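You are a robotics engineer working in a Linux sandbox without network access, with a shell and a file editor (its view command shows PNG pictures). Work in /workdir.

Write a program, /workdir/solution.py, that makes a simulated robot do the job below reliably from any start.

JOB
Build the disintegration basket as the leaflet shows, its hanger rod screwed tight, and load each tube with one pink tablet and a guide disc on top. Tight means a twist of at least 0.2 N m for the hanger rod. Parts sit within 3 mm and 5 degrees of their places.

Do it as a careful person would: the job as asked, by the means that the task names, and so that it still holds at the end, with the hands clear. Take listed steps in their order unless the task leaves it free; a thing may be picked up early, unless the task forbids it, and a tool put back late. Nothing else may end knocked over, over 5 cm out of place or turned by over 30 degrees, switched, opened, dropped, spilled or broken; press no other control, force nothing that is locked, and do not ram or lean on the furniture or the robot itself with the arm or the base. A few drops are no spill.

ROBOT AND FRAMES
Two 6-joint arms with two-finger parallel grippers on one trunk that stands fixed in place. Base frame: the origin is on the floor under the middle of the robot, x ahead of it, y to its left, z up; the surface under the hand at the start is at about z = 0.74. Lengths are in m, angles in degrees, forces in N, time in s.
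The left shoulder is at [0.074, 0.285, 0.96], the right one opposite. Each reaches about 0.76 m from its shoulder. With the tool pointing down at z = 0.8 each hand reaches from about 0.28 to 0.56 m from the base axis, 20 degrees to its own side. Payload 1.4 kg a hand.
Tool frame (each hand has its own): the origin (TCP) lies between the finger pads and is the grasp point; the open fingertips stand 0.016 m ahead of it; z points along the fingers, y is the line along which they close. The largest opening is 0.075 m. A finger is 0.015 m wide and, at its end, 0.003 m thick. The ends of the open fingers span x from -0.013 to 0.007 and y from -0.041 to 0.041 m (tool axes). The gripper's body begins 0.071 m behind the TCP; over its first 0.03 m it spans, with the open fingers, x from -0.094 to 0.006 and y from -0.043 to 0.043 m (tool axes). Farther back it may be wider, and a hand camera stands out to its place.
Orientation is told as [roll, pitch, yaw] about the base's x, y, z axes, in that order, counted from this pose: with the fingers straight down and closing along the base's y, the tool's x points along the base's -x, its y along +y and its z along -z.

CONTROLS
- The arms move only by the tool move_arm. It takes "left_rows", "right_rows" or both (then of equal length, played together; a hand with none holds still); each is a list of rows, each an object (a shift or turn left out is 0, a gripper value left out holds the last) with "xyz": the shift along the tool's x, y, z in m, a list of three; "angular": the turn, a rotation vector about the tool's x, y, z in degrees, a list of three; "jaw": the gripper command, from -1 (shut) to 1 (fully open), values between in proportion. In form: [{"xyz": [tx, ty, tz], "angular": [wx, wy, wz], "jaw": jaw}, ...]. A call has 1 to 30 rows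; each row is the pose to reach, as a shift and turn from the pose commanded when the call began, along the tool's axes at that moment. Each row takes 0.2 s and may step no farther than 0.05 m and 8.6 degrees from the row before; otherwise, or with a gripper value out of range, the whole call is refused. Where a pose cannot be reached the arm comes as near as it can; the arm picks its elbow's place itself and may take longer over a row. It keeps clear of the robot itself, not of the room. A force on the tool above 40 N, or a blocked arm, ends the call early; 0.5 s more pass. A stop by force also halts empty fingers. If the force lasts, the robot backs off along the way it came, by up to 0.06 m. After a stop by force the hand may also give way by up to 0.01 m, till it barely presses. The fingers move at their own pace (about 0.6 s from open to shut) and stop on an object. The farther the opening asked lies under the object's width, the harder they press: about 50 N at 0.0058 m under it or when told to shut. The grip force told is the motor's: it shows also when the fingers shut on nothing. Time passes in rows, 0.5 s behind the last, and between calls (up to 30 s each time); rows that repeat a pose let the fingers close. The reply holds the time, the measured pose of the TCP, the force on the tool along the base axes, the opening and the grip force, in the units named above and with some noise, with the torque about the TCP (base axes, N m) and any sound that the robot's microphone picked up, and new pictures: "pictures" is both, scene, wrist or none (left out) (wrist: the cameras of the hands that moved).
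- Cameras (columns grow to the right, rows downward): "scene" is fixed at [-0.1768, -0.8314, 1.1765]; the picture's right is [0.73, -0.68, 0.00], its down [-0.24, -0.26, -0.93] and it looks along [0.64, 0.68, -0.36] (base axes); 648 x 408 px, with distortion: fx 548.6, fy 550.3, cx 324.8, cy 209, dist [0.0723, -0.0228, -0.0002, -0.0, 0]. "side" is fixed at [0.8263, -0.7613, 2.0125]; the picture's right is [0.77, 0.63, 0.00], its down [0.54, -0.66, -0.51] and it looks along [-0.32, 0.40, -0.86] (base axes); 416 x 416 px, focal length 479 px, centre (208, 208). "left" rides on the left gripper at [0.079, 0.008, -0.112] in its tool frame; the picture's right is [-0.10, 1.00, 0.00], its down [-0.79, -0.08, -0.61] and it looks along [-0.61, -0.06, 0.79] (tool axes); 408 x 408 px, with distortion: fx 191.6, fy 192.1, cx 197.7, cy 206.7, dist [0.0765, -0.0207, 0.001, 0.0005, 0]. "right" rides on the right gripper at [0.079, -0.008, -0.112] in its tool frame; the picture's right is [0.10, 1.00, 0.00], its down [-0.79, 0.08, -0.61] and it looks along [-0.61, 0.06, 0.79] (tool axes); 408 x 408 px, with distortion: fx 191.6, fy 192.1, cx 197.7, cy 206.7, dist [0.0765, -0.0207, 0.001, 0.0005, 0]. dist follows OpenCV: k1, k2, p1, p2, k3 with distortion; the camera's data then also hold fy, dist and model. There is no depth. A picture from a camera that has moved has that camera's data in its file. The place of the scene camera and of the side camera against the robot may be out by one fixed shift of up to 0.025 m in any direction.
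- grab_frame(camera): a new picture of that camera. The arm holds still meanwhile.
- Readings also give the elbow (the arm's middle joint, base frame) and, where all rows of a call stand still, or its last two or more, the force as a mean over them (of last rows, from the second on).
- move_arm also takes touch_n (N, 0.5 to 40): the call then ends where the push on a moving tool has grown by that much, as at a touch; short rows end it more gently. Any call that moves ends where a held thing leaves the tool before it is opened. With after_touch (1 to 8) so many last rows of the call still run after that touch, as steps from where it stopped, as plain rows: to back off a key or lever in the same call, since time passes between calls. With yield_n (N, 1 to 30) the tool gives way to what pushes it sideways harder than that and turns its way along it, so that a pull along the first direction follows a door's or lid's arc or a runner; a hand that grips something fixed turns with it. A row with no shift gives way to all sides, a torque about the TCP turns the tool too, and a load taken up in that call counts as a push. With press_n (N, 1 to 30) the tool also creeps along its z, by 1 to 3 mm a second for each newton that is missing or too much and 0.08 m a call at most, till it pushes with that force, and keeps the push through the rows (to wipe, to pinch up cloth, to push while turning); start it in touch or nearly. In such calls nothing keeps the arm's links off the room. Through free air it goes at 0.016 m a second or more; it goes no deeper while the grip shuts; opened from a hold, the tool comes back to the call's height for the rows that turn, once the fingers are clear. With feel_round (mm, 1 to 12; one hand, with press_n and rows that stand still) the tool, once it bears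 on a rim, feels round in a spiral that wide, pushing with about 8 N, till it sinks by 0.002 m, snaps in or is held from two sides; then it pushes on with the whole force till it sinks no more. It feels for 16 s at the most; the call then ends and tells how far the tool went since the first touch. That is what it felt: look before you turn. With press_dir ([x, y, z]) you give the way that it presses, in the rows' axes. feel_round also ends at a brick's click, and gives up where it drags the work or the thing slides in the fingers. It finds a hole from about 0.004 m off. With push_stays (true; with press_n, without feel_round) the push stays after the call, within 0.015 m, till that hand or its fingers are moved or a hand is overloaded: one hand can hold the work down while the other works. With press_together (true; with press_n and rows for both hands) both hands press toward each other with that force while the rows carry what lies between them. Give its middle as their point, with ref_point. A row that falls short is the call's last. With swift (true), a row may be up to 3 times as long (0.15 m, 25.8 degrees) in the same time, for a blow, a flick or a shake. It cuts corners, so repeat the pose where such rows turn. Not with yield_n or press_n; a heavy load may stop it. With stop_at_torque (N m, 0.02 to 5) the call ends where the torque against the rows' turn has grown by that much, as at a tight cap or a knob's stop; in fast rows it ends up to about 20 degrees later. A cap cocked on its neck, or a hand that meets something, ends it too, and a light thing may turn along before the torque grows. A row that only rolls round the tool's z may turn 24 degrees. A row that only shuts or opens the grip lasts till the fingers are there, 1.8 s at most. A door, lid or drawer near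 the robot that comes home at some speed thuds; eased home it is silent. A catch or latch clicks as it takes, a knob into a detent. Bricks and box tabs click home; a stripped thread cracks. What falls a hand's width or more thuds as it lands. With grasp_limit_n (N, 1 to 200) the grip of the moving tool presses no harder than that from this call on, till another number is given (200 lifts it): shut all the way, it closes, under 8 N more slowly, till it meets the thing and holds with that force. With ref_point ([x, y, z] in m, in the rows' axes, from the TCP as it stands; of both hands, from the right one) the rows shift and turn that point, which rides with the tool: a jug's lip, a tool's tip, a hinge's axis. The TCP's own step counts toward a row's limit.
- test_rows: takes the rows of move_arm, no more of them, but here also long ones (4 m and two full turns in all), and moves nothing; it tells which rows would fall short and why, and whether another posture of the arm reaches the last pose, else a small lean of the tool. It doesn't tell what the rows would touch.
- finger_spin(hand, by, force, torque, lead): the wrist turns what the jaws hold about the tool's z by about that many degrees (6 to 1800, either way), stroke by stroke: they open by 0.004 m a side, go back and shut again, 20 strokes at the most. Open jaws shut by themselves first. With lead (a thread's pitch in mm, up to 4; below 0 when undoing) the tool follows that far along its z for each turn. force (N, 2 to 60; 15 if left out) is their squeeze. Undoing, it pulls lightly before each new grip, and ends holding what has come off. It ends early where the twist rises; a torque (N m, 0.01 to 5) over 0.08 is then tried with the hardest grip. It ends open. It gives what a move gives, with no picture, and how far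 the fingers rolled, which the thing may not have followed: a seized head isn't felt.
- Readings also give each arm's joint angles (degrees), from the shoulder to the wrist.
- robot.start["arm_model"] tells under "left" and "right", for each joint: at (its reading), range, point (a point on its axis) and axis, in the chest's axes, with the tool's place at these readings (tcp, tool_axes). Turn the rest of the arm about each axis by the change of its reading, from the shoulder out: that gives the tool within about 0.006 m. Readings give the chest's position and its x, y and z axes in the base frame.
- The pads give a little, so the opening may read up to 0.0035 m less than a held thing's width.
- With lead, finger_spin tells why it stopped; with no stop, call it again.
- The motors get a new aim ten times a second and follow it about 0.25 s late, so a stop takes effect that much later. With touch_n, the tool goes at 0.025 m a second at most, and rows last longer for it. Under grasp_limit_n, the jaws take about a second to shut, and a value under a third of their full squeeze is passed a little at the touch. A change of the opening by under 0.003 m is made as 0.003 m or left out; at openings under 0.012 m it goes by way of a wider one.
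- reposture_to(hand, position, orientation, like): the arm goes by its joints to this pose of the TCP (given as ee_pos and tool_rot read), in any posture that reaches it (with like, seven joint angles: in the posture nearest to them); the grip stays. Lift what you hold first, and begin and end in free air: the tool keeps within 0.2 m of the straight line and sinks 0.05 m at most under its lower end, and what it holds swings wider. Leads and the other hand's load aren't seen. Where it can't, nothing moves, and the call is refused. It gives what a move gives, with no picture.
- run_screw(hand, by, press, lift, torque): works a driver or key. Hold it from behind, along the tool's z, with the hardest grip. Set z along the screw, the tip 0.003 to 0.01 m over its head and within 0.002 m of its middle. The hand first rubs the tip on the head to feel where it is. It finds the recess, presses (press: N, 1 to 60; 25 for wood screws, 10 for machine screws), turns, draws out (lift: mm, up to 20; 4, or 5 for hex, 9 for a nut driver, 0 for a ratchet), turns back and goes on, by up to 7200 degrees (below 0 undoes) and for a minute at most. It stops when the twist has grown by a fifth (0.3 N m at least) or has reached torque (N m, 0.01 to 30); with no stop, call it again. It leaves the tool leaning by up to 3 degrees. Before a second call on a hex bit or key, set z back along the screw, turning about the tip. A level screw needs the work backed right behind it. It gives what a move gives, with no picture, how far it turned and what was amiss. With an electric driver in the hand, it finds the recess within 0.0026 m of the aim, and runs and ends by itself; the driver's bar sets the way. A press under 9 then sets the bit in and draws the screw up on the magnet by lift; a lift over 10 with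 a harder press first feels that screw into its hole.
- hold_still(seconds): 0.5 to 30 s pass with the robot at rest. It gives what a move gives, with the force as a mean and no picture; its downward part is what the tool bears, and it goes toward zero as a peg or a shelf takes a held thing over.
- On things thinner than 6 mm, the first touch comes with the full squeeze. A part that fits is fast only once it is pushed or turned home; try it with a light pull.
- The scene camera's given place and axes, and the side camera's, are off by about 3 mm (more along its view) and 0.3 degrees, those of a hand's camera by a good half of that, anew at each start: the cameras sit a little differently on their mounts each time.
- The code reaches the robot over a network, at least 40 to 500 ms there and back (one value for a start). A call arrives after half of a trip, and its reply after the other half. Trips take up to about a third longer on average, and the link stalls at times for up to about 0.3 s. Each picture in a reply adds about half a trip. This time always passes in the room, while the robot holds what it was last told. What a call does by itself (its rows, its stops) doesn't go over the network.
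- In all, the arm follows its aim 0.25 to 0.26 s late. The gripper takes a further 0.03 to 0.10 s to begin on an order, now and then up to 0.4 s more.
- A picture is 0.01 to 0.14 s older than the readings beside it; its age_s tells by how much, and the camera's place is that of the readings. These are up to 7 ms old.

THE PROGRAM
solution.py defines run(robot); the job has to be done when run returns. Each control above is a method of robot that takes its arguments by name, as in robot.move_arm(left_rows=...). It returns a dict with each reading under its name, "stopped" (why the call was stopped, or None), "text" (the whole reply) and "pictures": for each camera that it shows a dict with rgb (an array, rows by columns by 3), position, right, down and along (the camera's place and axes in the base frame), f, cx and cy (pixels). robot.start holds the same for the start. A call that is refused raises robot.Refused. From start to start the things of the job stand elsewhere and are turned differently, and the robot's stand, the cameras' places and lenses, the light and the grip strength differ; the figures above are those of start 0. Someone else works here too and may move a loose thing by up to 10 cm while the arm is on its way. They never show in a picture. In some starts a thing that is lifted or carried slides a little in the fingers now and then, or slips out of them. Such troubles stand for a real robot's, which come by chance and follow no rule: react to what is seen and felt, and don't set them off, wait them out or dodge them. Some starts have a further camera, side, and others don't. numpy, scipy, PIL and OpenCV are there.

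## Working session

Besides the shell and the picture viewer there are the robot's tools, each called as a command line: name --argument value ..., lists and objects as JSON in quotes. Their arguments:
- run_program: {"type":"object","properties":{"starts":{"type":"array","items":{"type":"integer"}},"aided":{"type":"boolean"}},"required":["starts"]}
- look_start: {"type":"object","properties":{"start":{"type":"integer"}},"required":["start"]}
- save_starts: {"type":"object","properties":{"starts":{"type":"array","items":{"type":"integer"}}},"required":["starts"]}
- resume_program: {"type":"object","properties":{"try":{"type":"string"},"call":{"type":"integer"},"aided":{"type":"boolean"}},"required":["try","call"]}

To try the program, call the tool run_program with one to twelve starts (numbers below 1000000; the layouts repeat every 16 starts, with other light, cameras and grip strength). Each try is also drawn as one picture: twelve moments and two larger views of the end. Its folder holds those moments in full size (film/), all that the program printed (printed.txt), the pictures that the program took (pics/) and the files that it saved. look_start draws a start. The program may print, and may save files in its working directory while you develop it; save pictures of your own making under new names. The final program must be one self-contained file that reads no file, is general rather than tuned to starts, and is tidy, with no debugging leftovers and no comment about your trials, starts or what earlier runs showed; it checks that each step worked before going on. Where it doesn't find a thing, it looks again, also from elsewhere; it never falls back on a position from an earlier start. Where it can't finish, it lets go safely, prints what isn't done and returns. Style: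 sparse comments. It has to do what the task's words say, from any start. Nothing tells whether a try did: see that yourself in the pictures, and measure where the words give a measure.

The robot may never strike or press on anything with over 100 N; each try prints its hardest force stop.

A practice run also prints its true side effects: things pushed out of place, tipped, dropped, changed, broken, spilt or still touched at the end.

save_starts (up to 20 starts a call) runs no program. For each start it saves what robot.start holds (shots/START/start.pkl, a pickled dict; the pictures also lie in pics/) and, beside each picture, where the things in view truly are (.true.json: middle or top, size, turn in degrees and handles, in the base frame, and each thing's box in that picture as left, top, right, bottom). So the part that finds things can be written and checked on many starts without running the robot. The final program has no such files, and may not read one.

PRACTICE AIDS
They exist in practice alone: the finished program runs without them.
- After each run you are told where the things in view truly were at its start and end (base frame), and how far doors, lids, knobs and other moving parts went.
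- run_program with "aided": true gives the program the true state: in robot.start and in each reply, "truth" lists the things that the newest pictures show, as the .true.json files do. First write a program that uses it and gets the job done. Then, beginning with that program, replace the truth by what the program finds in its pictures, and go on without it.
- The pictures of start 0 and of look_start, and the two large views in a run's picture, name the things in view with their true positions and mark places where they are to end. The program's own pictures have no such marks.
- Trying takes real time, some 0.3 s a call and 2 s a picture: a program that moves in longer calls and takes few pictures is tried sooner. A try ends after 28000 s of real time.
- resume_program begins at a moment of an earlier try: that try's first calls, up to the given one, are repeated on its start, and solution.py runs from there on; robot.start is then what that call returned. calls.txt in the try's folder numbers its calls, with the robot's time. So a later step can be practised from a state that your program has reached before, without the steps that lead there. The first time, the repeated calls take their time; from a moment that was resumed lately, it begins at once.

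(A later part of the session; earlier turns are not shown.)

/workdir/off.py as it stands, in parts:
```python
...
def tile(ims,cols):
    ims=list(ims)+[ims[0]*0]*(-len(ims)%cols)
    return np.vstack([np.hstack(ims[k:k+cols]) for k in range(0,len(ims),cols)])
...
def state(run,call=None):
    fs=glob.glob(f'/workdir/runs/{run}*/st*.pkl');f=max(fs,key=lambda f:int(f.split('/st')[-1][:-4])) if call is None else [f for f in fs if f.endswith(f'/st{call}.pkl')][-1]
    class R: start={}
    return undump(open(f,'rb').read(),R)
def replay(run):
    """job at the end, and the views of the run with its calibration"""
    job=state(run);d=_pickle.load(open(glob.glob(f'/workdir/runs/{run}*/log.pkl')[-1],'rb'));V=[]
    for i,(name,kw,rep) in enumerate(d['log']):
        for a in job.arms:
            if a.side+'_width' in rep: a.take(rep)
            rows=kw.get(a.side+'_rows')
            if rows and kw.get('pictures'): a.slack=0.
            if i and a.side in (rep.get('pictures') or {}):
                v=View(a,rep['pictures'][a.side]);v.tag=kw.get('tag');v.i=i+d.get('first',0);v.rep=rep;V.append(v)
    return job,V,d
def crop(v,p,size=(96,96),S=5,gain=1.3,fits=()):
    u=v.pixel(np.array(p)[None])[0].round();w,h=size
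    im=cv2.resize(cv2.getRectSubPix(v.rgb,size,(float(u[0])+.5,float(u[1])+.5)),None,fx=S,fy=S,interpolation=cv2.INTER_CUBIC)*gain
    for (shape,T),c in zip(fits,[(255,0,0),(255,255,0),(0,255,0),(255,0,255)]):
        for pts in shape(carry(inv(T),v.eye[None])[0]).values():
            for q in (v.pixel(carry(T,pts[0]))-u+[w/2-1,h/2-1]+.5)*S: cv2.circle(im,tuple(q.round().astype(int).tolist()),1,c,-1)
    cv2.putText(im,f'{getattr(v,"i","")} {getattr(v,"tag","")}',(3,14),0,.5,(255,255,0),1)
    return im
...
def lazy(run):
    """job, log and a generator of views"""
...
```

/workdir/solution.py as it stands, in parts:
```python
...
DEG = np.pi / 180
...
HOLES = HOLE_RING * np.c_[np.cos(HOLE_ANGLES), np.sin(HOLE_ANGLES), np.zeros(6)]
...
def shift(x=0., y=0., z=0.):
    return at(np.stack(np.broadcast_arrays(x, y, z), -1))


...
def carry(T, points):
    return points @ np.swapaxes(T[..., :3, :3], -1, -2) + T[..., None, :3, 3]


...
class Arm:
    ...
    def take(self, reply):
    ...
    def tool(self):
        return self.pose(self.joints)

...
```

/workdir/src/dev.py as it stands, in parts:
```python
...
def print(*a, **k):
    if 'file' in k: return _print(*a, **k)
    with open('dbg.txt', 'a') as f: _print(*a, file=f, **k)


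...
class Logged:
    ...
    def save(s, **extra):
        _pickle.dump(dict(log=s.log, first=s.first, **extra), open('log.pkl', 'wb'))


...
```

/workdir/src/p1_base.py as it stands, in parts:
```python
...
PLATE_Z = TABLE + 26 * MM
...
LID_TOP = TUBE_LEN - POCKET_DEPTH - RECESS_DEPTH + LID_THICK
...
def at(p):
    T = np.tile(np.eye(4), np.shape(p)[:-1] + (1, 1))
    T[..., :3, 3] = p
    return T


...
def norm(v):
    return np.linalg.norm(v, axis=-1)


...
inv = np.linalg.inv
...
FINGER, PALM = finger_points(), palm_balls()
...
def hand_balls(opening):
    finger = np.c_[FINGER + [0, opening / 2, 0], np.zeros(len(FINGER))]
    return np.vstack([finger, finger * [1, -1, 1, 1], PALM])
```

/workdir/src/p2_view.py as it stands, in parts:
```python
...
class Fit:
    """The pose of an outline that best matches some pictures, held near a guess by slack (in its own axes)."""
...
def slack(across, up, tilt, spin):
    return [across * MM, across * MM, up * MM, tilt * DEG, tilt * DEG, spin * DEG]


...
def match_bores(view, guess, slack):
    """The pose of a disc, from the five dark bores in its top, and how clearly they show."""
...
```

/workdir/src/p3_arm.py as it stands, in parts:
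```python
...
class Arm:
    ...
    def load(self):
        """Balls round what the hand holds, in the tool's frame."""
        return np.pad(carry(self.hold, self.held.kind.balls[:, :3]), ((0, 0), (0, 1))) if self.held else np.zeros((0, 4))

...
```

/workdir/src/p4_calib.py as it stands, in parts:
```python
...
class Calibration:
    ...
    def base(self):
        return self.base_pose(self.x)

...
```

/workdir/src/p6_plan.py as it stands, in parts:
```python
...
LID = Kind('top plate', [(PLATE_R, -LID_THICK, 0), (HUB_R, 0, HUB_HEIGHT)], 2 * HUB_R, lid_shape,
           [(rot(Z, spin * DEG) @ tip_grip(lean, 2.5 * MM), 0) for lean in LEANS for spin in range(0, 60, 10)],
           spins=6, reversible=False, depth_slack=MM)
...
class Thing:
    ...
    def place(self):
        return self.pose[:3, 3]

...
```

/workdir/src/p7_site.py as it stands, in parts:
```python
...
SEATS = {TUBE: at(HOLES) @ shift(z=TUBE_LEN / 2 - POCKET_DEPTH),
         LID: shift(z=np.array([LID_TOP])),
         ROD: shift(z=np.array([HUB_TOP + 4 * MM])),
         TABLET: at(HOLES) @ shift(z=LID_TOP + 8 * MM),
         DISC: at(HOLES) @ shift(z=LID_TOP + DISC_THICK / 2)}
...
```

View /workdir/runs/036_start43/film.png

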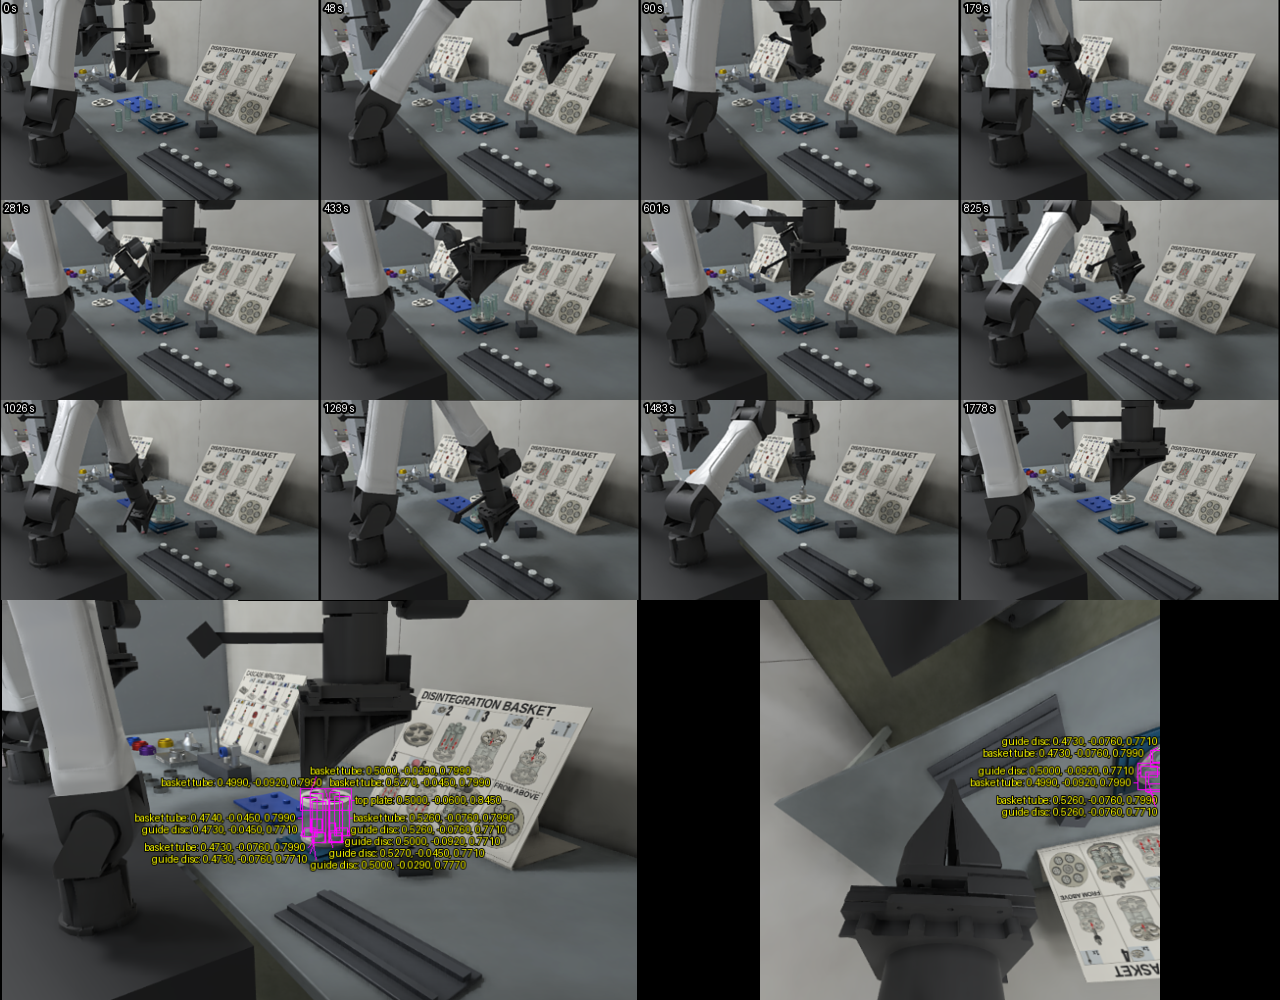

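```bash
cd /workdir && python -c "import mujoco" 2>&1 | tail -1; ls runs | tr '\n' ' '; echo; ls runs/036_start43 | grep -v '^st' ; ls runs/036_start43/film; du -sh runs; df -h . | tail -1; python - <<'E'
import json,glob
f=sorted(glob.glob('shots/*/pics/*scene.true.json'))[0];d=json.load(open(f));print(f);print(d if isinstance(d,dict) and 0 else json.dumps(d)[:1500])
E
```

```text
002_start0 003_start0 004_start0 005_start0 006_start16 006_start17 006_start18 006_start19 007_start20 007_start21 007_start22 007_start23 007_start24 007_start25 007_start26 007_start27 007_start28 007_start29 007_start30 007_start31 008_start17 008_start22 008_start26 009_start33 010_start33 011_start33 012_start33 013_start33 014_start33 015_start33 016_start33 017_start33 018_start33 019_start33 020_start33 021_start33 022_start33 023_start33 024_start33 025_start33 026_start33 027_start32 027_start34 027_start35 027_start40 028_start32 029_start32 030_start48 030_start49 030_start51 030_start54 031_start49 032_start36 032_start37 033_start37 034_start39 034_start41 034_start53 035_start42 035_start55 035_start69 036_start43 036_start58 036_start85 
calls.txt
dbg.txt
film
film.png
log.pkl
pics
printed.txt
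solution.py
00_0s.png
01_48s.png
02_90s.png
03_179s.png
04_281s.png
05_433s.png
06_601s.png
07_825s.png
08_1026s.png
09_1269s.png
10_1483s.png
11_1778s.png
7.2G	runs
/dev/vda        252G  8.9G   73G  11% /
shots/0/pics/000_scene.true.json
{"time_s": 0.0, "things": [{"name": "basket tube", "centre": [0.68, 0.086, 0.779], "size": [0.026, 0.026, 0.078], "yaw": 146.0, "tilt": 0, "foot_top_z": [0.74, 0.817], "box": [313, 162, 325, 196]}, {"name": "pink test tablet", "centre": [0.734, -0.351, 0.743], "size": [0.012, 0.012, 0.006], "yaw": -115.0, "tilt": 0, "foot_top_z": [0.74, 0.746], "box": [490, 240, 497, 245]}, {"name": "guide disc", "centre": [0.542, -0.288, 0.759], "size": [0.021, 0.021, 0.01], "yaw": -98.0, "tilt": 0, "foot_top_z": [0.754, 0.763], "box": [398, 249, 410, 258]}, {"name": "basket tube", "centre": [0.439, -0.025, 0.779], "size": [0.026, 0.026, 0.078], "yaw": 42.0, "tilt": 0, "foot_top_z": [0.74, 0.817], "box": [260, 196, 274, 238]}, {"name": "pink test tablet", "centre": [0.368, -0.539, 0.743], "size": [0.012, 0.012, 0.006], "yaw": -32.0, "tilt": 0, "foot_top_z": [0.74, 0.746], "box": [466, 365, 477, 374]}, {"name": "guide disc", "centre": [0.536, -0.334, 0.759], "size": [0.021, 0.021, 0.01], "yaw": -98.0, "tilt": 0, "foot_top_z": [0.754, 0.763], "box": [417, 258, 429, 269]}, {"name": "basket tube", "centre": [0.34, -0.152, 0.779], "size": [0.026, 0.026, 0.078], "yaw": 23.0, "tilt": 0, "foot_top_z": [0.74, 0.817], "box": [257, 228, 274, 276]}, {"name": "pink test tablet", "centre": [0.504, -0.211, 0.743], "size": [0.012, 0.012, 0.006], "yaw": -119.0, "tilt": 0, "foot_top_z": [0.74, 0.746], "box": [354, 251, 361, 256]}, {"name": "guide disc", "centre": [0.529, -0.379, 0.759], "size": [0.021, 0.021,
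```

```bash
cd /workdir && python - <<'E'
from PIL import Image
a=Image.open('runs/036_start43/film.png');b=Image.open('start0/pics/000_side.png');c=Image.open('start0/pics/000_right.png');d=Image.open('start0/pics/000_scene.png')
print(a.size,b.size,c.size)
import numpy as np
o=Image.new('RGB',(1400,700))
o.paste(a.crop((285,770,370,865)).resize((595,665),Image.LANCZOS),(0,0))
m=np.array(d.convert('RGB')).astype(int);k=(m[...,0]>200)&(m[...,2]>200)&(m[...,1]<90);y,x=np.nonzero(k);cx,cy=int(np.median(x)),int(np.median(y))
o.paste(d.crop((cx-40,cy-45,cx+40,cy+35)).resize((700,700),Image.LANCZOS),(650,0))
o.save('v/a.png')
E
for r in runs/02[0-9]* runs/03*; do [ -f $r/dbg.txt ] && grep -E "^DISC|DOWN.*disc|  hole|wipe" $r/dbg.txt | awk -v r=$r '/^DISC/{if(s)print r,s; s=$2" L"$(NF-2)} /DOWN/{ if (match($0,/disc., 0\.[0-9]+/)) s=s" "substr($0,RSTART+7,RLENGTH-7)} /wipe/{s=s" w"} END{if(s)print r,s}' ; done | awk '{r=$1;$1="";a[r]=a[r]" |"$0} END{for(k in a)print k,a[k]}' | sort | cut -c6-220
```

```text
(1280, 1000) (416, 416) (408, 408)
023_start33  | 5 Lnp.float64(19.999999999999993)) | 2 Lnp.float64(29.99999999999999)) | 1 Lnp.float64(29.99999999999999)) | 0 Lnp.float64(19.999999999999993))
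024_start33  | 2 Lnp.float64(29.99999999999999)) | 1 Lnp.float64(29.99999999999999)) | 3 Lnp.float64(29.99999999999999)) | 0 Lnp.float64(35.0))
026_start33  | 1 L0) | 3 L0) | 5 L20) | 2 L25) | 0 L15) | 4 L15)
027_start34  | 1 L0) | 1 L0) | 3 L0) | 2 L0) | 5 L20) | 4 L25) | 0 L20) | 0 L0) | 4 L20)
027_start40  | 3 L0) | 1 L0) | 5 L20) | 2 L15) | 4 L20) | 0 L20) w w
030_start54  | 2 L30) | 1 L30) w | 3 L30) | 5 L30) | 4 L35) | 4 L25) | 0 L45) | 0 L20)
031_start49  | 1 L0) w 0.771 | 3 L0) 0.771 | 5 L20) 0.771 | 2 L15) 0.771 | 0 L15) 0.771 | 4 L15)
032_start36  | 3 L0) 0.771 | 0 L0) 0.771 | 4 L10) 0.771 | 5 L15) 0.771 | 1 L25) 0.839 w 0.771 | 2 L30) 0.771
034_start41  | 3 L0) 0.771 | 1 L0) 0.839 w 0.771 | 0 L0) 0.771 | 5 L15) 0.771 | 4 L10) 0.771 | 2 L15)
034_start53  | 2 L30) 0.771 | 5 L30) 0.771 | 1 L30) 0.771 | 3 L30) 0.777 | 4 L40) | 4 L40) | 0 L40) | 0 L40) | 0 L40) | 0 L40) | 0 L40) | 4 L40) | 4 L40) | 4 L40) | 4 L40) | 4 L40) | 4 L40) | 4 L40) | 4 L40) | 4 L40
035_start55  | 1 L20) 0.839 w 0.771 | 2 L20) 0.771 | 0 L25) 0.771 | 3 L35) | 4 L20) | 5 L30) 0.771 | 3 L40) 0.839 w 0.838 w 0.838 w 0.837 w 0.771
035_start69  | 2 L30) | 1 L30) 0.771 | 2 L30) 0.771 | 3 L30) 0.771 | 5 L30) 0.771 | 4 L40)
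036_start43  | 2 L20) 0.839 w 0.771 | 1 L20) 0.771 | 3 L20) 0.839 w 0.839 w 0.771 | 5 L20) 0.771 | 4 L20) 0.771 | 0 L20)
036_start58  | 2 L20) 0.771 | 1 L30) 0.839 w 0.771 | 3 L20) 0.771 | 0 L35) | 5 L20) 0.839 w 0.771 | 0 L20) w | 4 L20) 0.839 w 0.776
036_start85  | 2 L30) 0.771 | 1 L30) 0.771 | 3 L30) 0.771 | 5 L30) | 0 L55) 0.839 w 0.771 | 4 L40) | 4 L40) | 4 L40) 0.776
```

View /workdir/v/a.png

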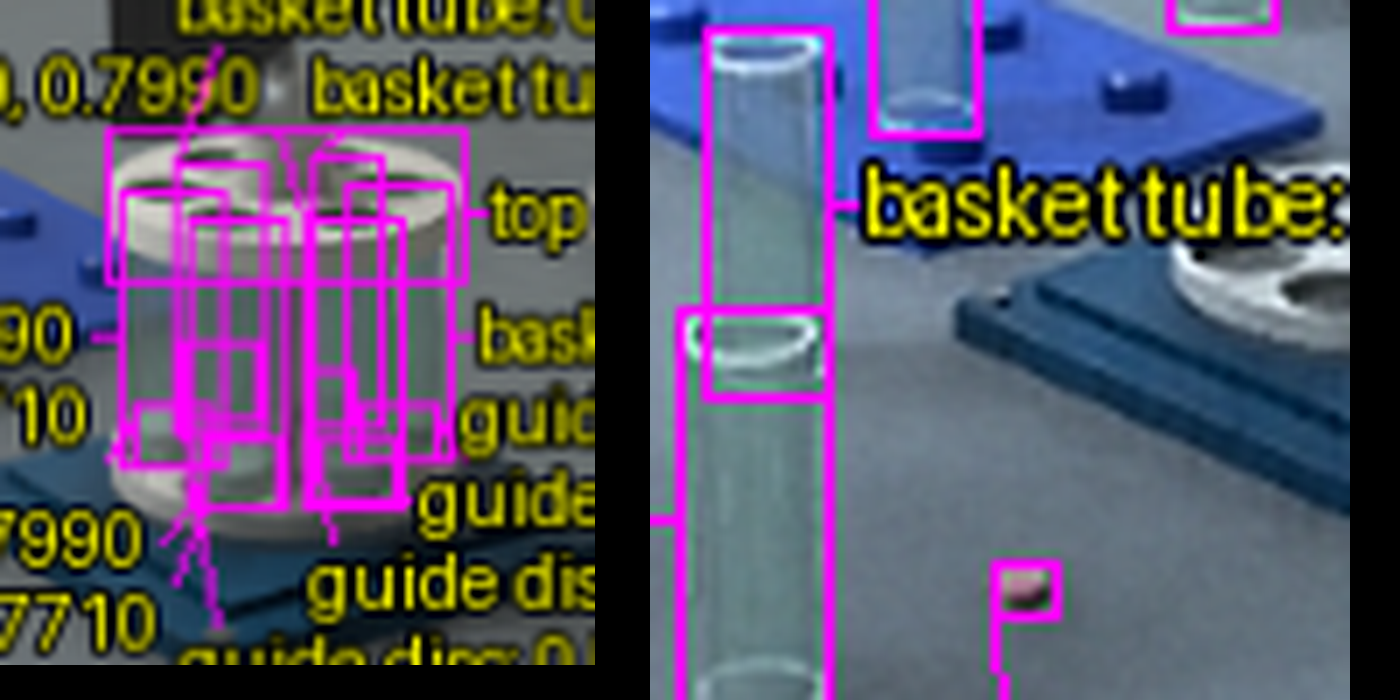

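```bash
cd /workdir && cat > t77.py <<'E'
import sys,gc
exec(open('off.py').read())
# per tube: tablet offset before / after disc, disc tilt
for run in sys.argv[1:]:
    d=_pickle.load(open(glob.glob(f'/workdir/runs/{run}*/log.pkl')[-1],'rb'))
    tubes={};hist={}
    for i,(n,kw,rep) in enumerate(d['log']):
        for t in rep.get('truth',[]):
            if 'tube' in t['name'] and abs(t['centre'][2]-.799)<.0015: 
                k=next((k for k in tubes if norm(np.array(k)-t['centre'][:2])<.01),tuple(t['centre'][:2]));tubes[k]=np.array(t['centre'][:2])
    for i,(n,kw,rep) in enumerate(d['log']):
        for t in rep.get('truth',[]):
            for k,c in tubes.items():
                if norm(c-t['centre'][:2])<.01 and t['centre'][2]<.8 and t['name'][-4:] in('disc','blet'):
                    e=(t['name'][-4:],*((t['centre'][:2]-c)*1e3).round().astype(int).tolist(),round(t['centre'][2]*1e3),t['tilt'])
                    h=hist.setdefault(k,[]);same=[x for x in h if x[0]==e[0]]
                    if not same or max(abs(np.array(same[-1][1:])-e[1:]))>1: h.append(e)
    print(run)
    for k,h in hist.items(): print('  ',' '.join('%s(%d,%d,%d;%d)'%(e[0][0].upper().replace('B','T'),*e[1:]) for e in h))
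    del d;gc.collect()
E
python t77.py 031_start49 032_start36 034_start41 034_start53 035_start55 036_start43 036_start58 036_start85
```

```text
031_start49
   T(1,2,763;0) D(0,0,771;0)
   T(1,0,763;0)
   T(0,-1,763;0) D(0,-1,771;0)
   T(0,1,763;0) D(0,0,771;0)
   T(-1,-3,763;0) D(-1,0,771;0)
   T(0,-1,763;0) D(0,0,771;0)
032_start36
   T(0,0,763;0) D(0,0,771;0)
   T(2,-2,763;0) D(0,0,771;0)
   T(1,-1,763;0) D(0,-1,771;0)
   T(-2,0,763;0) D(-1,-1,771;0)
   T(-1,-1,763;180) D(1,0,771;0)
   T(-1,1,763;0) D(0,1,771;0)
034_start41
   T(3,1,763;0)
   T(0,0,763;0) D(0,0,771;0)
   T(1,-2,763;0) D(0,-1,771;0)
   T(-1,2,763;0) D(-1,0,771;0)
   T(0,0,763;0) D(0,-1,771;0)
   D(0,0,771;0)
034_start53
   T(0,2,763;0) D(-1,0,771;0)
   T(0,0,763;180) D(0,0,771;0)
   T(0,1,763;0) D(-1,0,777;71) D(-1,0,777;73) D(-1,0,777;75) D(-1,0,777;77) D(-1,0,777;79) D(-1,0,777;81) D(-1,0,776;84) D(-1,0,776;86) D(-1,0,776;89)
   T(1,2,763;0)
   T(0,1,763;0)
   D(-1,0,771;0)
035_start55
   T(-1,-2,763;0)
   T(0,-1,763;0) D(-1,0,771;0)
   T(1,2,763;0) D(1,0,771;0)
   T(3,1,763;0) D(0,1,771;0)
   T(1,-1,763;0) D(0,0,771;0)
   D(0,0,771;1)
036_start43
   T(0,2,763;0) D(0,0,771;19) T(-1,5,763;0) D(0,0,771;16) D(0,0,771;14) D(0,0,771;12) D(0,0,771;10) D(0,0,771;8) D(0,0,771;6)
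   T(0,1,763;0) D(0,0,771;0)
   T(0,0,763;0)
   T(2,1,763;180) D(1,0,771;0)
   T(1,3,763;0) T(-1,5,763;0) D(-1,0,771;1)
   D(0,0,771;0)
036_start58
   T(1,-1,763;0) D(0,-1,771;0)
   T(1,-1,763;0) D(0,0,771;0)
   T(0,-2,763;0) D(0,0,771;0)
   T(0,-2,763;180) D(-1,0,771;0)
   T(2,-2,763;180) D(0,0,776;44)
036_start85
   T(1,1,763;0) D(0,0,771;0)
   T(0,1,763;0) D(-1,-1,771;6) T(4,0,763;0)
   T(2,2,763;0)
   T(-2,1,763;0) D(0,-1,771;0)
   T(2,0,763;180) D(0,-1,771;10) T(5,-3,763;180) D(0,-1,771;8) D(0,-1,771;6) D(0,1,771;5)
   T(1,0,763;0) D(1,0,776;90)
```

```bash
cd /workdir && for r in 031_start49 034_start41 035_start55; do echo "== $r"; sed -n '/def drop_disc/,/def over_hole/p' runs/$r/solution.py | grep -v '#D'; done; cat > t78.py <<'E'
import sys,gc
exec(open('off.py').read())
# per disc release: hole, lean, width/force before, first truth after
for run in sys.argv[1:]:
    job=state(run);d=_pickle.load(open(glob.glob(f'/workdir/runs/{run}*/log.pkl')[-1],'rb'));L=d['log'];print(run)
    for i,(n,kw,rep) in enumerate(L):
        for side in('left','right'):
            rows=kw.get(side+'_rows')
            if rows and 'jaw' in rows[0] and abs((rows[0]['jaw']+1)/2*.075-.0267)<.0005 and kw['tag'] in('in','low'):
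                prev=next(r for _,_,r in L[i-1::-1] if side+'_ee_pos' in r);p=np.array(rep[side+'_ee_pos']);a=job.arms[side=='right'];a.take(rep);c=(a.tool@shift(z=.014))[:3,3]
                k=norm(carry(job.base,HOLES)[:,:2]-c[:2]).argmin();h=carry(job.base,HOLES)[k]
                seq=[]
                for j in range(i-2,len(L)):
                    for t in L[j][2].get('truth',[]):
                        if 'disc' in t['name'] and norm(t['centre'][:2]-h[:2])<.014:
                            e=(round(t['centre'][2]*1e3),t['tilt'])
                            if not seq or abs(np.array(seq[-1][1:])-e).max()>2 or j<=i: seq.append((j-i,*e))
                print('  ',i+d['first'],k,side[0],'L%d'%round(np.arccos(-a.tool[2,2])/DEG),'move',((p-prev[side+'_ee_pos'])*1e3).round(1),'F',np.round(prev[side+'_wrist_force']),'w%.1f'%(prev[side+'_width']*1e3),' '.join('%d:%d/%d'%e for e in seq[:7]))
    del d,L;gc.collect()
E
python t78.py 031_start49 032_start36 034_start41 034_start53 035_start55 035_start69 036_start43 036_start58 036_start85
```

```text
== 031_start49
    def drop_disc(self, leg):
        """Stirs the disc lightly on the mouth of its hole, which is hardly wider, until it sinks in."""
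        arm, pose = leg.arm, self.bring(leg)
        for _ in range(3):
            tool = self.line_up(leg, pose, self.see_lid, shift(z=4 * MM))
            arm.push(tool, shift(z=-2 * MM) @ tool)
            press = arm.pressing(3 * MM)
            arm.stir(press @ tool, np.linspace(1, 2.5, 16) * MM)
            arm.stir(press @ shift(z=-3.5 * MM) @ tool, np.linspace(2, 1, 12) * MM)
            if arm.miss(tool)[2] < -2.7 * MM:
                break
            arm.rise(0.012)
        else:
            raise Setback('the disc does not go in')
        self.let_go(arm, SEAT_GAPE, 0.025)

    def over_hole(self, hole, height, sight_cost):
== 034_start41
    def drop_disc(self, leg):
        """Stirs the disc lightly on the mouth of its hole, which is hardly wider, until it sinks in."""
        arm, pose = leg.arm, self.bring(leg)
        for deep_enough in (2.7 * MM, 2 * MM, 1.5 * MM):
            tool = self.line_up(leg, pose, self.see_lid, shift(z=4 * MM))
            arm.push(tool, shift(z=-2 * MM) @ tool)
            press = arm.pressing(3 * MM)
            for _ in range(3):
                arm.stir(press @ tool, np.linspace(1, 2.5, 16) * MM)
                miss = arm.miss(tool)[:3]
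                if miss[2] < -0.7 * MM:
                    break
                press = at(miss * [-1, -1, 0]) @ press
            arm.stir(press @ shift(z=-3.5 * MM) @ tool, np.linspace(2, 1, 12) * MM)
            if arm.miss(tool)[2] < -deep_enough:
                break
            arm.rise(0.012)
        else:
            raise Setback('the disc does not go in')
        self.let_go(arm, SEAT_GAPE, 0.025)

    def over_hole(self, hole, height, sight_cost):
== 035_start55
    def drop_disc(self, leg):
        """Stirs the disc lightly on the mouth of its hole, which is hardly wider, until it sinks in.
        Later tries lie nearer or farther, as the camera tells its distance least well."""
        arm, pose = leg.arm, self.bring(leg)
        away = unit((pose - arm.tool @ arm.mount)[:3, 3] * [1, 1, 0])
        for farther, deep_enough in np.array([(0, 2.7), (1.5, 2.7), (-1.5, 2.4), (3, 2.1), (-3, 1.8), (0, 1.5)]) * MM:
            aside = at(farther * away)
            tool = aside @ self.line_up(leg, pose, self.see_lid, aside @ shift(z=4 * MM))
            arm.push(tool, shift(z=-2 * MM) @ tool)
            press = arm.pressing(3 * MM)
            for _ in range(3):
                arm.stir(press @ tool, np.linspace(1, 2.5, 16) * MM)
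                miss = arm.miss(tool)[:3]
                if miss[2] < -0.7 * MM:
                    break
                press = at(miss * [-1, -1, 0]) @ press
            arm.stir(press @ shift(z=-3.5 * MM) @ tool, np.linspace(2, 1, 12) * MM)
            if arm.miss(tool)[2] < -deep_enough:
                break
            arm.rise(0.012)
        else:
            raise Setback('the disc does not go in')
        self.let_go(arm, SEAT_GAPE, 0.025)

    def over_hole(self, hole, height, sight_cost):
031_start49
   648 1 r L4 move [-0.3 -0.1  0. ] F [1. 2. 1.] w19.1 -2:842/3 -1:842/3 0:839/13 8:771/0
   687 3 r L1 move [ 0.1 -0.2  0. ] F [-0. -0.  0.] w19.3 -2:842/0 -1:842/0 0:771/0
   734 5 r L23 move [0.8 0.2 0.1] F [-0.  0.  1.] w19.1 -2:842/3 -1:842/3 0:771/0
   776 2 r L17 move [0.1 0.3 0. ] F [2. 2. 2.] w19.1 -2:841/1 -1:841/1 0:771/0
   823 0 r L19 move [-0.5  0.1  0.1] F [1. 1. 1.] w19.3 -2:841/4 -1:841/4 0:771/0
   858 4 r L16 move [ 0.5  0.2 -0.2] F [3. 2. 0.] w19.1 
032_start36
   654 3 l L1 move [-0.2  0.2  0.1] F [ 1. -1.  1.] w19.4 -2:841/1 -1:841/1 0:771/0
   699 0 l L4 move [-0.3  0.1  0.1] F [-0.  1.  2.] w19.4 -2:841/4 -1:841/4 0:771/0
   736 4 l L11 move [-0.1 -0.3  0. ] F [-2.  1. -1.] w19.4 -2:842/1 -1:842/1 0:771/0
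   774 5 l L15 move [ 0.8 -0.4  0.1] F [2. 0. 3.] w19.4 -2:842/0 -1:842/0 0:771/0
   829 1 l L26 move [ 0.7  0.  -0.1] F [2. 0. 2.] w19.4 -2:842/1 -1:842/1 0:839/12 10:771/0
   879 2 l L31 move [ 0.4 -0.5  0.2] F [-0.  1.  1.] w19.4 3:771/0
034_start41
   726 3 r L2 move [ 0.4 -0.4  0.4] F [-3. -1.  2.] w19.2 -2:842/2 -1:842/2 0:771/0
   773 1 r L1 move [-0.2 -0.1  0. ] F [-1. -1. -0.] w19.2 -2:842/1 -1:842/1 0:839/14 8:771/0
   816 0 r L0 move [ 0.2 -0.3  0.1] F [ 1. -0.  1.] w19.2 -2:842/1 -1:842/1 0:771/0
   851 5 r L17 move [-0.4  0.1 -0.2] F [ 1.  1. -0.] w19.2 -2:842/1 -1:842/1 0:771/0
   897 4 r L11 move [0.1 0.  0. ] F [1. 0. 2.] w19.2 -2:842/1 -1:842/1 0:771/0
   955 2 r L17 move [-0.1  0.1  0.2] F [-1. -0.  1.] w19.2 
034_start53
   930 2 r L30 move [0.4 0.4 0.1] F [-3. -2.  2.] w19.1 -2:842/4 -1:842/4 0:771/0
   970 5 r L33 move [ 1.1  0.2 -0.1] F [-3. -1.  1.] w19.1 -2:841/3 -1:841/3 0:771/0
   1001 1 r L30 move [1.1 0.4 0.1] F [2. 1. 1.] w19.1 -2:841/1 -1:841/1 0:771/0
   1099 3 r L31 move [ 0.7  0.3 -0.4] F [3. 0. 1.] w19.1 -2:844/3 -1:844/3 0:777/71 78:777/74 90:777/77 93:777/80 104:776/84
   1436 0 l L40 move [0.2 0.3 0. ] F [-1.  0. -1.] w19.1 
035_start55
   662 1 l L21 move [ 0.2 -0.4  0.1] F [-0. -1.  2.] w19.2 -2:844/1 -1:844/1 0:839/14 11:771/0
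   708 2 l L22 move [ 0.5 -0.5  0.1] F [ 1. -0.  2.] w19.2 -2:843/1 -1:843/1 0:771/0
   756 0 l L26 move [ 0.4 -0.1  0.4] F [-0.  0.  2.] w19.2 -2:843/2 -1:843/2 0:771/0
   901 4 l L22 move [ 0.1 -0.4  0.4] F [-4.  1.  2.] w19.2 
   979 5 l L30 move [0.9 0.1 0.3] F [-8.  4.  1.] w19.2 -2:843/4 -1:843/4 0:771/0
   1050 3 r L41 move [-0.9  0.  -0.3] F [-3. -2. -1.] w19.2 -2:844/2 -1:844/2 0:839/18 32:837/23 42:771/1
035_start69
   1769 1 l L31 move [1.  0.4 1.2] F [-9.  7. -1.] w19.2 -2:841/1 -1:841/1 0:771/8 25:771/2 141:771/10 184:771/7
   1842 2 r L32 move [0.9 0.1 0.3] F [-0.  1.  2.] w19.2 -2:841/2 -1:841/2 0:771/1
   1910 3 r L31 move [ 1.  -0.2  0.6] F [0. 0. 2.] w19.2 -2:842/1 -1:842/1 0:771/0
   2027 5 r L33 move [0.4 0.8 0.4] F [2. 1. 2.] w19.2 -2:843/5 -1:843/5 0:771/0
036_start43
   668 2 r L22 move [-0.3 -0.1 -0.7] F [1. 1. 1.] w19.3 -2:844/2 -1:844/2 0:839/22 11:771/19 35:771/16 38:771/13 68:771/10
   706 1 r L20 move [-0.6 -0.4 -0.2] F [1. 1. 2.] w19.3 -2:843/1 -1:843/1 0:771/1
   737 3 r L24 move [0.7 0.5 0.2] F [-0.  1.  1.] w19.3 -2:842/5 -1:842/5 0:839/15 20:771/0
   815 5 r L22 move [0.6 1.  0.3] F [ 1. -0.  2.] w19.2 -2:843/1 -1:843/1 0:771/0
   844 4 r L21 move [ 1.  -0.1  0.2] F [2. 1. 1.] w19.2 -2:842/0 -1:842/0 0:771/0
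   879 0 r L22 move [-0.5 -0.1 -0.3] F [1. 0. 1.] w19.2 
036_start58
   756 2 r L23 move [ 1.  -0.7  0.2] F [2. 1. 2.] w19.2 -2:842/3 -1:842/3 0:771/0
   790 1 l L30 move [ 0.4 -0.5  0.4] F [0. 1. 2.] w19.2 -2:842/0 -1:842/0 0:839/13 10:771/0
   835 3 r L26 move [1.7 0.3 0.4] F [2. 1. 2.] w19.4 -2:842/5 -1:842/5 0:771/0
   903 5 r L21 move [0.1 0.4 0.1] F [2. 1. 1.] w19.4 -2:842/1 -1:842/1 0:839/14 9:771/0
   943 0 r L22 move [2.4 0.3 0.3] F [-2. -1.  0.] w19.2 
   978 4 r L21 move [ 0.2 -0.4 -0.7] F [-0.  1.  2.] w19.2 -2:844/1 -1:844/1 0:839/16 9:776/44
036_start85
   968 2 r L29 move [-0.2  0.1  0.2] F [2. 1. 1.] w19.3 -2:842/3 -1:841/3 0:771/0
   1039 1 r L32 move [1.2 0.2 0.1] F [2. 2. 4.] w19.0 -2:842/2 -1:842/2 0:771/0
   1107 3 r L31 move [2.7 0.4 0.3] F [2. 0. 2.] w19.3 -2:841/3 -1:841/3 0:771/6 311:902/6 311:771/6 354:915/6 354:771/6
   1159 5 r L32 move [1.2 0.5 0. ] F [3. 1. 3.] w19.3 
   1203 0 l L56 move [-0.9  0.4 -3.2] F [-0.  0.  1.] w19.0 -2:845/2 -1:845/2 0:839/25 10:771/10 74:771/7
   1594 4 r L41 move [-0.7  0.2 -0.9] F [3. 2. 1.] w19.0 -2:846/2 -1:846/2 0:776/90
```

```bash
cd /workdir && cat > t79.py <<'E'
import sys,gc
exec(open('off.py').read())
# per disc release: fingertip height over lid, true disc height, vision height
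ims=[]
for run in sys.argv[1:]:
    job,gen,d=lazy(run);L=d['log'];print(run);f0=d['first']
    rel=[i+f0-1 for i,(n,kw,rep) in enumerate(L) for side in('left','right') if kw.get(side+'_rows') and 'jaw' in kw[side+'_rows'][0] and abs((kw[side+'_rows'][0]['jaw']+1)/2*.075-.0267)<.0005 and kw['tag']=='in']
    for v in gen(tags=('in',)):
        if v.i not in rel: continue
        a=v.arm;c=(v.tool@shift(z=.014))[:3,3];H=job.base@shift(z=LID_TOP)@at(HOLES);k=norm(H[:,:2,3]-c[:2]).argmin()
        f=Fit([v],lid_shape,job.base@SEATS[LID][0],slack(2,1,.3,1));h=f.pose@at(HOLES[k])
        T=[t for t in v.rep.get('truth',[]) if 'disc' in t['name'] and norm(t['centre'][:2]-h[:2,3])<.014]
        pose,cl=match_bores(v,h,np.diag(slack(.25,2,2,.01)))
        tips=carry(inv(h)@v.tool,hand_balls(.0192)[:2*len(FINGER),:3]);low=tips[tips[:,2].argmin()]
        print('  ',v.i+1,k,'L%d'%round(np.arccos(-v.tool[2,2])/DEG),'tips %.1f'%(low[2]*1e3),'true',T and (round(T[0]['centre'][2]*1e3),T[0]['tilt']),'seen %.1f %.2f'%((inv(h)@pose)[2,3]*1e3,cl),'lid %.1f %.2f'%((f.place[2]-PLATE_Z-LID_TOP)*1e3,f.quality))
        if run.startswith('036'):
            v.tag=str(T and round(T[0]['centre'][2]*1e3));ims.append(crop(v,h[:3,3],(64,52),4,1.2))
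    del d,L;gc.collect()
if ims: save('v/a.png',tile(ims,6))
E
python t79.py 032_start36 034_start41 034_start53 035_start55 036_start43 036_start58 036_start85; grep -h -A1 "tips" runs/036_start*/dbg.txt | grep -B1 -E "width 0.019|width 0.00[0-6]" | grep -v "^--" | paste - - | sed 's/ \+/ /g' | cut -c1-110
```

```text
032_start36
   654 3 L1 tips -1.2 true (841, 1) seen 0.9 0.01 lid 0.2 0.62
   699 0 L4 tips -1.9 true (841, 4) seen -1.9 0.05 lid 0.6 0.42
   736 4 L11 tips -0.3 true (842, 1) seen -3.9 0.01 lid 0.4 0.69
   774 5 L15 tips -1.3 true (842, 0) seen -0.1 0.01 lid 0.2 0.66
   829 1 L26 tips -1.2 true (842, 1) seen 1.7 0.01 lid -0.1 0.67
   879 2 L31 tips -1.5 true [] seen 3.9 0.02 lid 0.5 0.52
034_start41
   726 3 L2 tips 0.0 true (842, 2) seen 1.1 0.02 lid -0.4 0.72
   773 1 L1 tips -0.7 true (842, 1) seen 0.1 0.09 lid 0.7 0.42
   816 0 L0 tips -0.9 true (842, 1) seen -0.6 0.18 lid 1.1 0.49
   851 5 L16 tips 1.3 true (842, 1) seen 1.6 0.01 lid -0.0 0.73
   897 4 L11 tips -0.0 true (842, 1) seen -4.1 0.01 lid 0.3 0.73
   955 2 L16 tips -0.3 true [] seen 1.2 0.17 lid 0.3 0.59
034_start53
   930 2 L30 tips -0.8 true (842, 4) seen -0.2 0.09 lid 0.3 0.42
   970 5 L33 tips 0.2 true (841, 3) seen -4.6 0.02 lid -0.1 0.51
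   1001 1 L30 tips 0.4 true (841, 1) seen -0.2 0.03 lid -0.3 0.59
   1099 3 L31 tips 2.4 true (844, 3) seen 8.8 0.06 lid -0.3 0.78
   1436 0 L40 tips 2.4 true [] seen 2.7 0.13 lid -1.3 0.68
035_start55
   662 1 L21 tips 0.7 true (844, 1) seen 2.7 0.33 lid -1.5 0.70
   708 2 L22 tips -1.2 true (843, 1) seen 1.5 0.50 lid 0.4 0.56
   756 0 L26 tips 0.4 true (843, 2) seen 2.3 0.36 lid -1.2 0.71
   901 4 L22 tips 0.3 true [] seen -1.0 0.02 lid -1.4 0.75
   979 5 L30 tips 0.5 true (843, 4) seen 7.0 0.03 lid -1.8 0.74
   1050 3 L41 tips 1.9 true (844, 2) seen 3.1 0.04 lid -1.8 0.81
036_start43
   668 2 L22 tips 1.5 true (844, 2) seen 3.0 0.15 lid -0.4 0.56
   706 1 L20 tips 0.4 true (843, 1) seen 1.4 0.02 lid -0.4 0.63
   737 3 L24 tips 0.5 true (842, 5) seen 0.8 0.12 lid -0.5 0.75
   815 5 L21 tips 0.7 true (843, 1) seen 1.5 0.01 lid -0.9 0.67
   844 4 L21 tips 0.2 true (842, 0) seen 5.9 0.02 lid -0.6 0.76
   879 0 L22 tips 1.2 true [] seen 6.3 0.02 lid -0.9 0.66
036_start58
   756 2 L23 tips -0.0 true (842, 3) seen 0.7 0.04 lid -0.4 0.49
   790 1 L30 tips -0.2 true (842, 0) seen 0.8 0.01 lid -1.9 0.60
   835 3 L26 tips 0.5 true (842, 5) seen 0.4 0.04 lid -1.3 0.71
   903 5 L21 tips 0.8 true (842, 1) seen 0.7 0.01 lid -1.4 0.67
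   943 0 L23 tips 0.7 true [] seen 5.5 0.02 lid -1.7 0.63
   978 4 L21 tips 1.4 true (844, 1) seen 5.3 0.01 lid -1.6 0.68
036_start85
   968 2 L29 tips -1.0 true (841, 3) seen 0.2 0.13 lid 0.8 0.50
   1039 1 L32 tips 0.6 true (842, 2) seen 0.9 0.09 lid -1.1 0.69
   1107 3 L31 tips 0.4 true (841, 3) seen -0.1 0.04 lid -1.0 0.82
   1159 5 L31 tips 0.9 true [] seen 2.3 0.01 lid -0.9 0.82
   1203 0 L56 tips 3.5 true (845, 2) seen 5.1 0.01 lid -1.8 0.55
   1594 4 L41 tips 4.0 true (846, 2) seen -3.0 0.02 lid -0.9 0.84
 tips 4.843786940464247 [ 0.1 0.07 -0.39]	 width 0.0191 37.0
 tips 4.802326067127906 [ 0.07 -0.39 -0.43]	 width 0.0193 33.0
 tips 5.478690544070765 [-0.32 -0.1 0.26]	 width 0.0193 33.0
 tips 5.206512875943393 [ 0. -0.14 -0.03]	 width 0.0192 32.7
 tips 5.367645117124588 [-0.67 -0.07 0.12]	 width 0.0192 33.5
 tips 5.03394578790536 [-0.84 0.37 -0.21]	 width 0.0192 36.1
 tips 5.417644803777789 [-0.92 -0.27 0.18]	 width 0.0192 37.2
 tips 4.579136284950737 [ 0.09 0.76 -0.65]	 width 0.0192 37.2
 tips 4.993749883348188 [ 0.85 -0.04 -0.24]	 width 0.0194 37.4
 tips 5.109757936736593 [-0.26 -0.47 -0.13]	 width 0.0192 36.8
 tips 4.254356103015357 [ 0.34 -0.95 -0.98]	 width 0.0192 36.7
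 tips 4.344002272257809 [-0.84 0.05 0.09]	 width 0.0192 37.0
 tips 5.776628370053628 [0.37 0.09 0.53]	 width 0.0193 37.8
 tips 4.84036062536083 [ 0.1 0.01 -0.41]	 width 0.019 36.8
 tips 5.445732855253817 [0.06 0.18 0.19]	 width 0.0193 37.5
 tips 5.400338711744691 [0.03 0.18 0.15]	 width 0.0193 34.4
 tips 5.7195154208783086 [ 0.34 -0.83 0.46]	 width 0.019 37.5
 tips 5.387981287599176 [0.33 0.43 0.13]	 width 0.0193 37.7
 tips 5.33801051735502 [-0.36 -0.46 0.09]	 width 0.019 37.3
```

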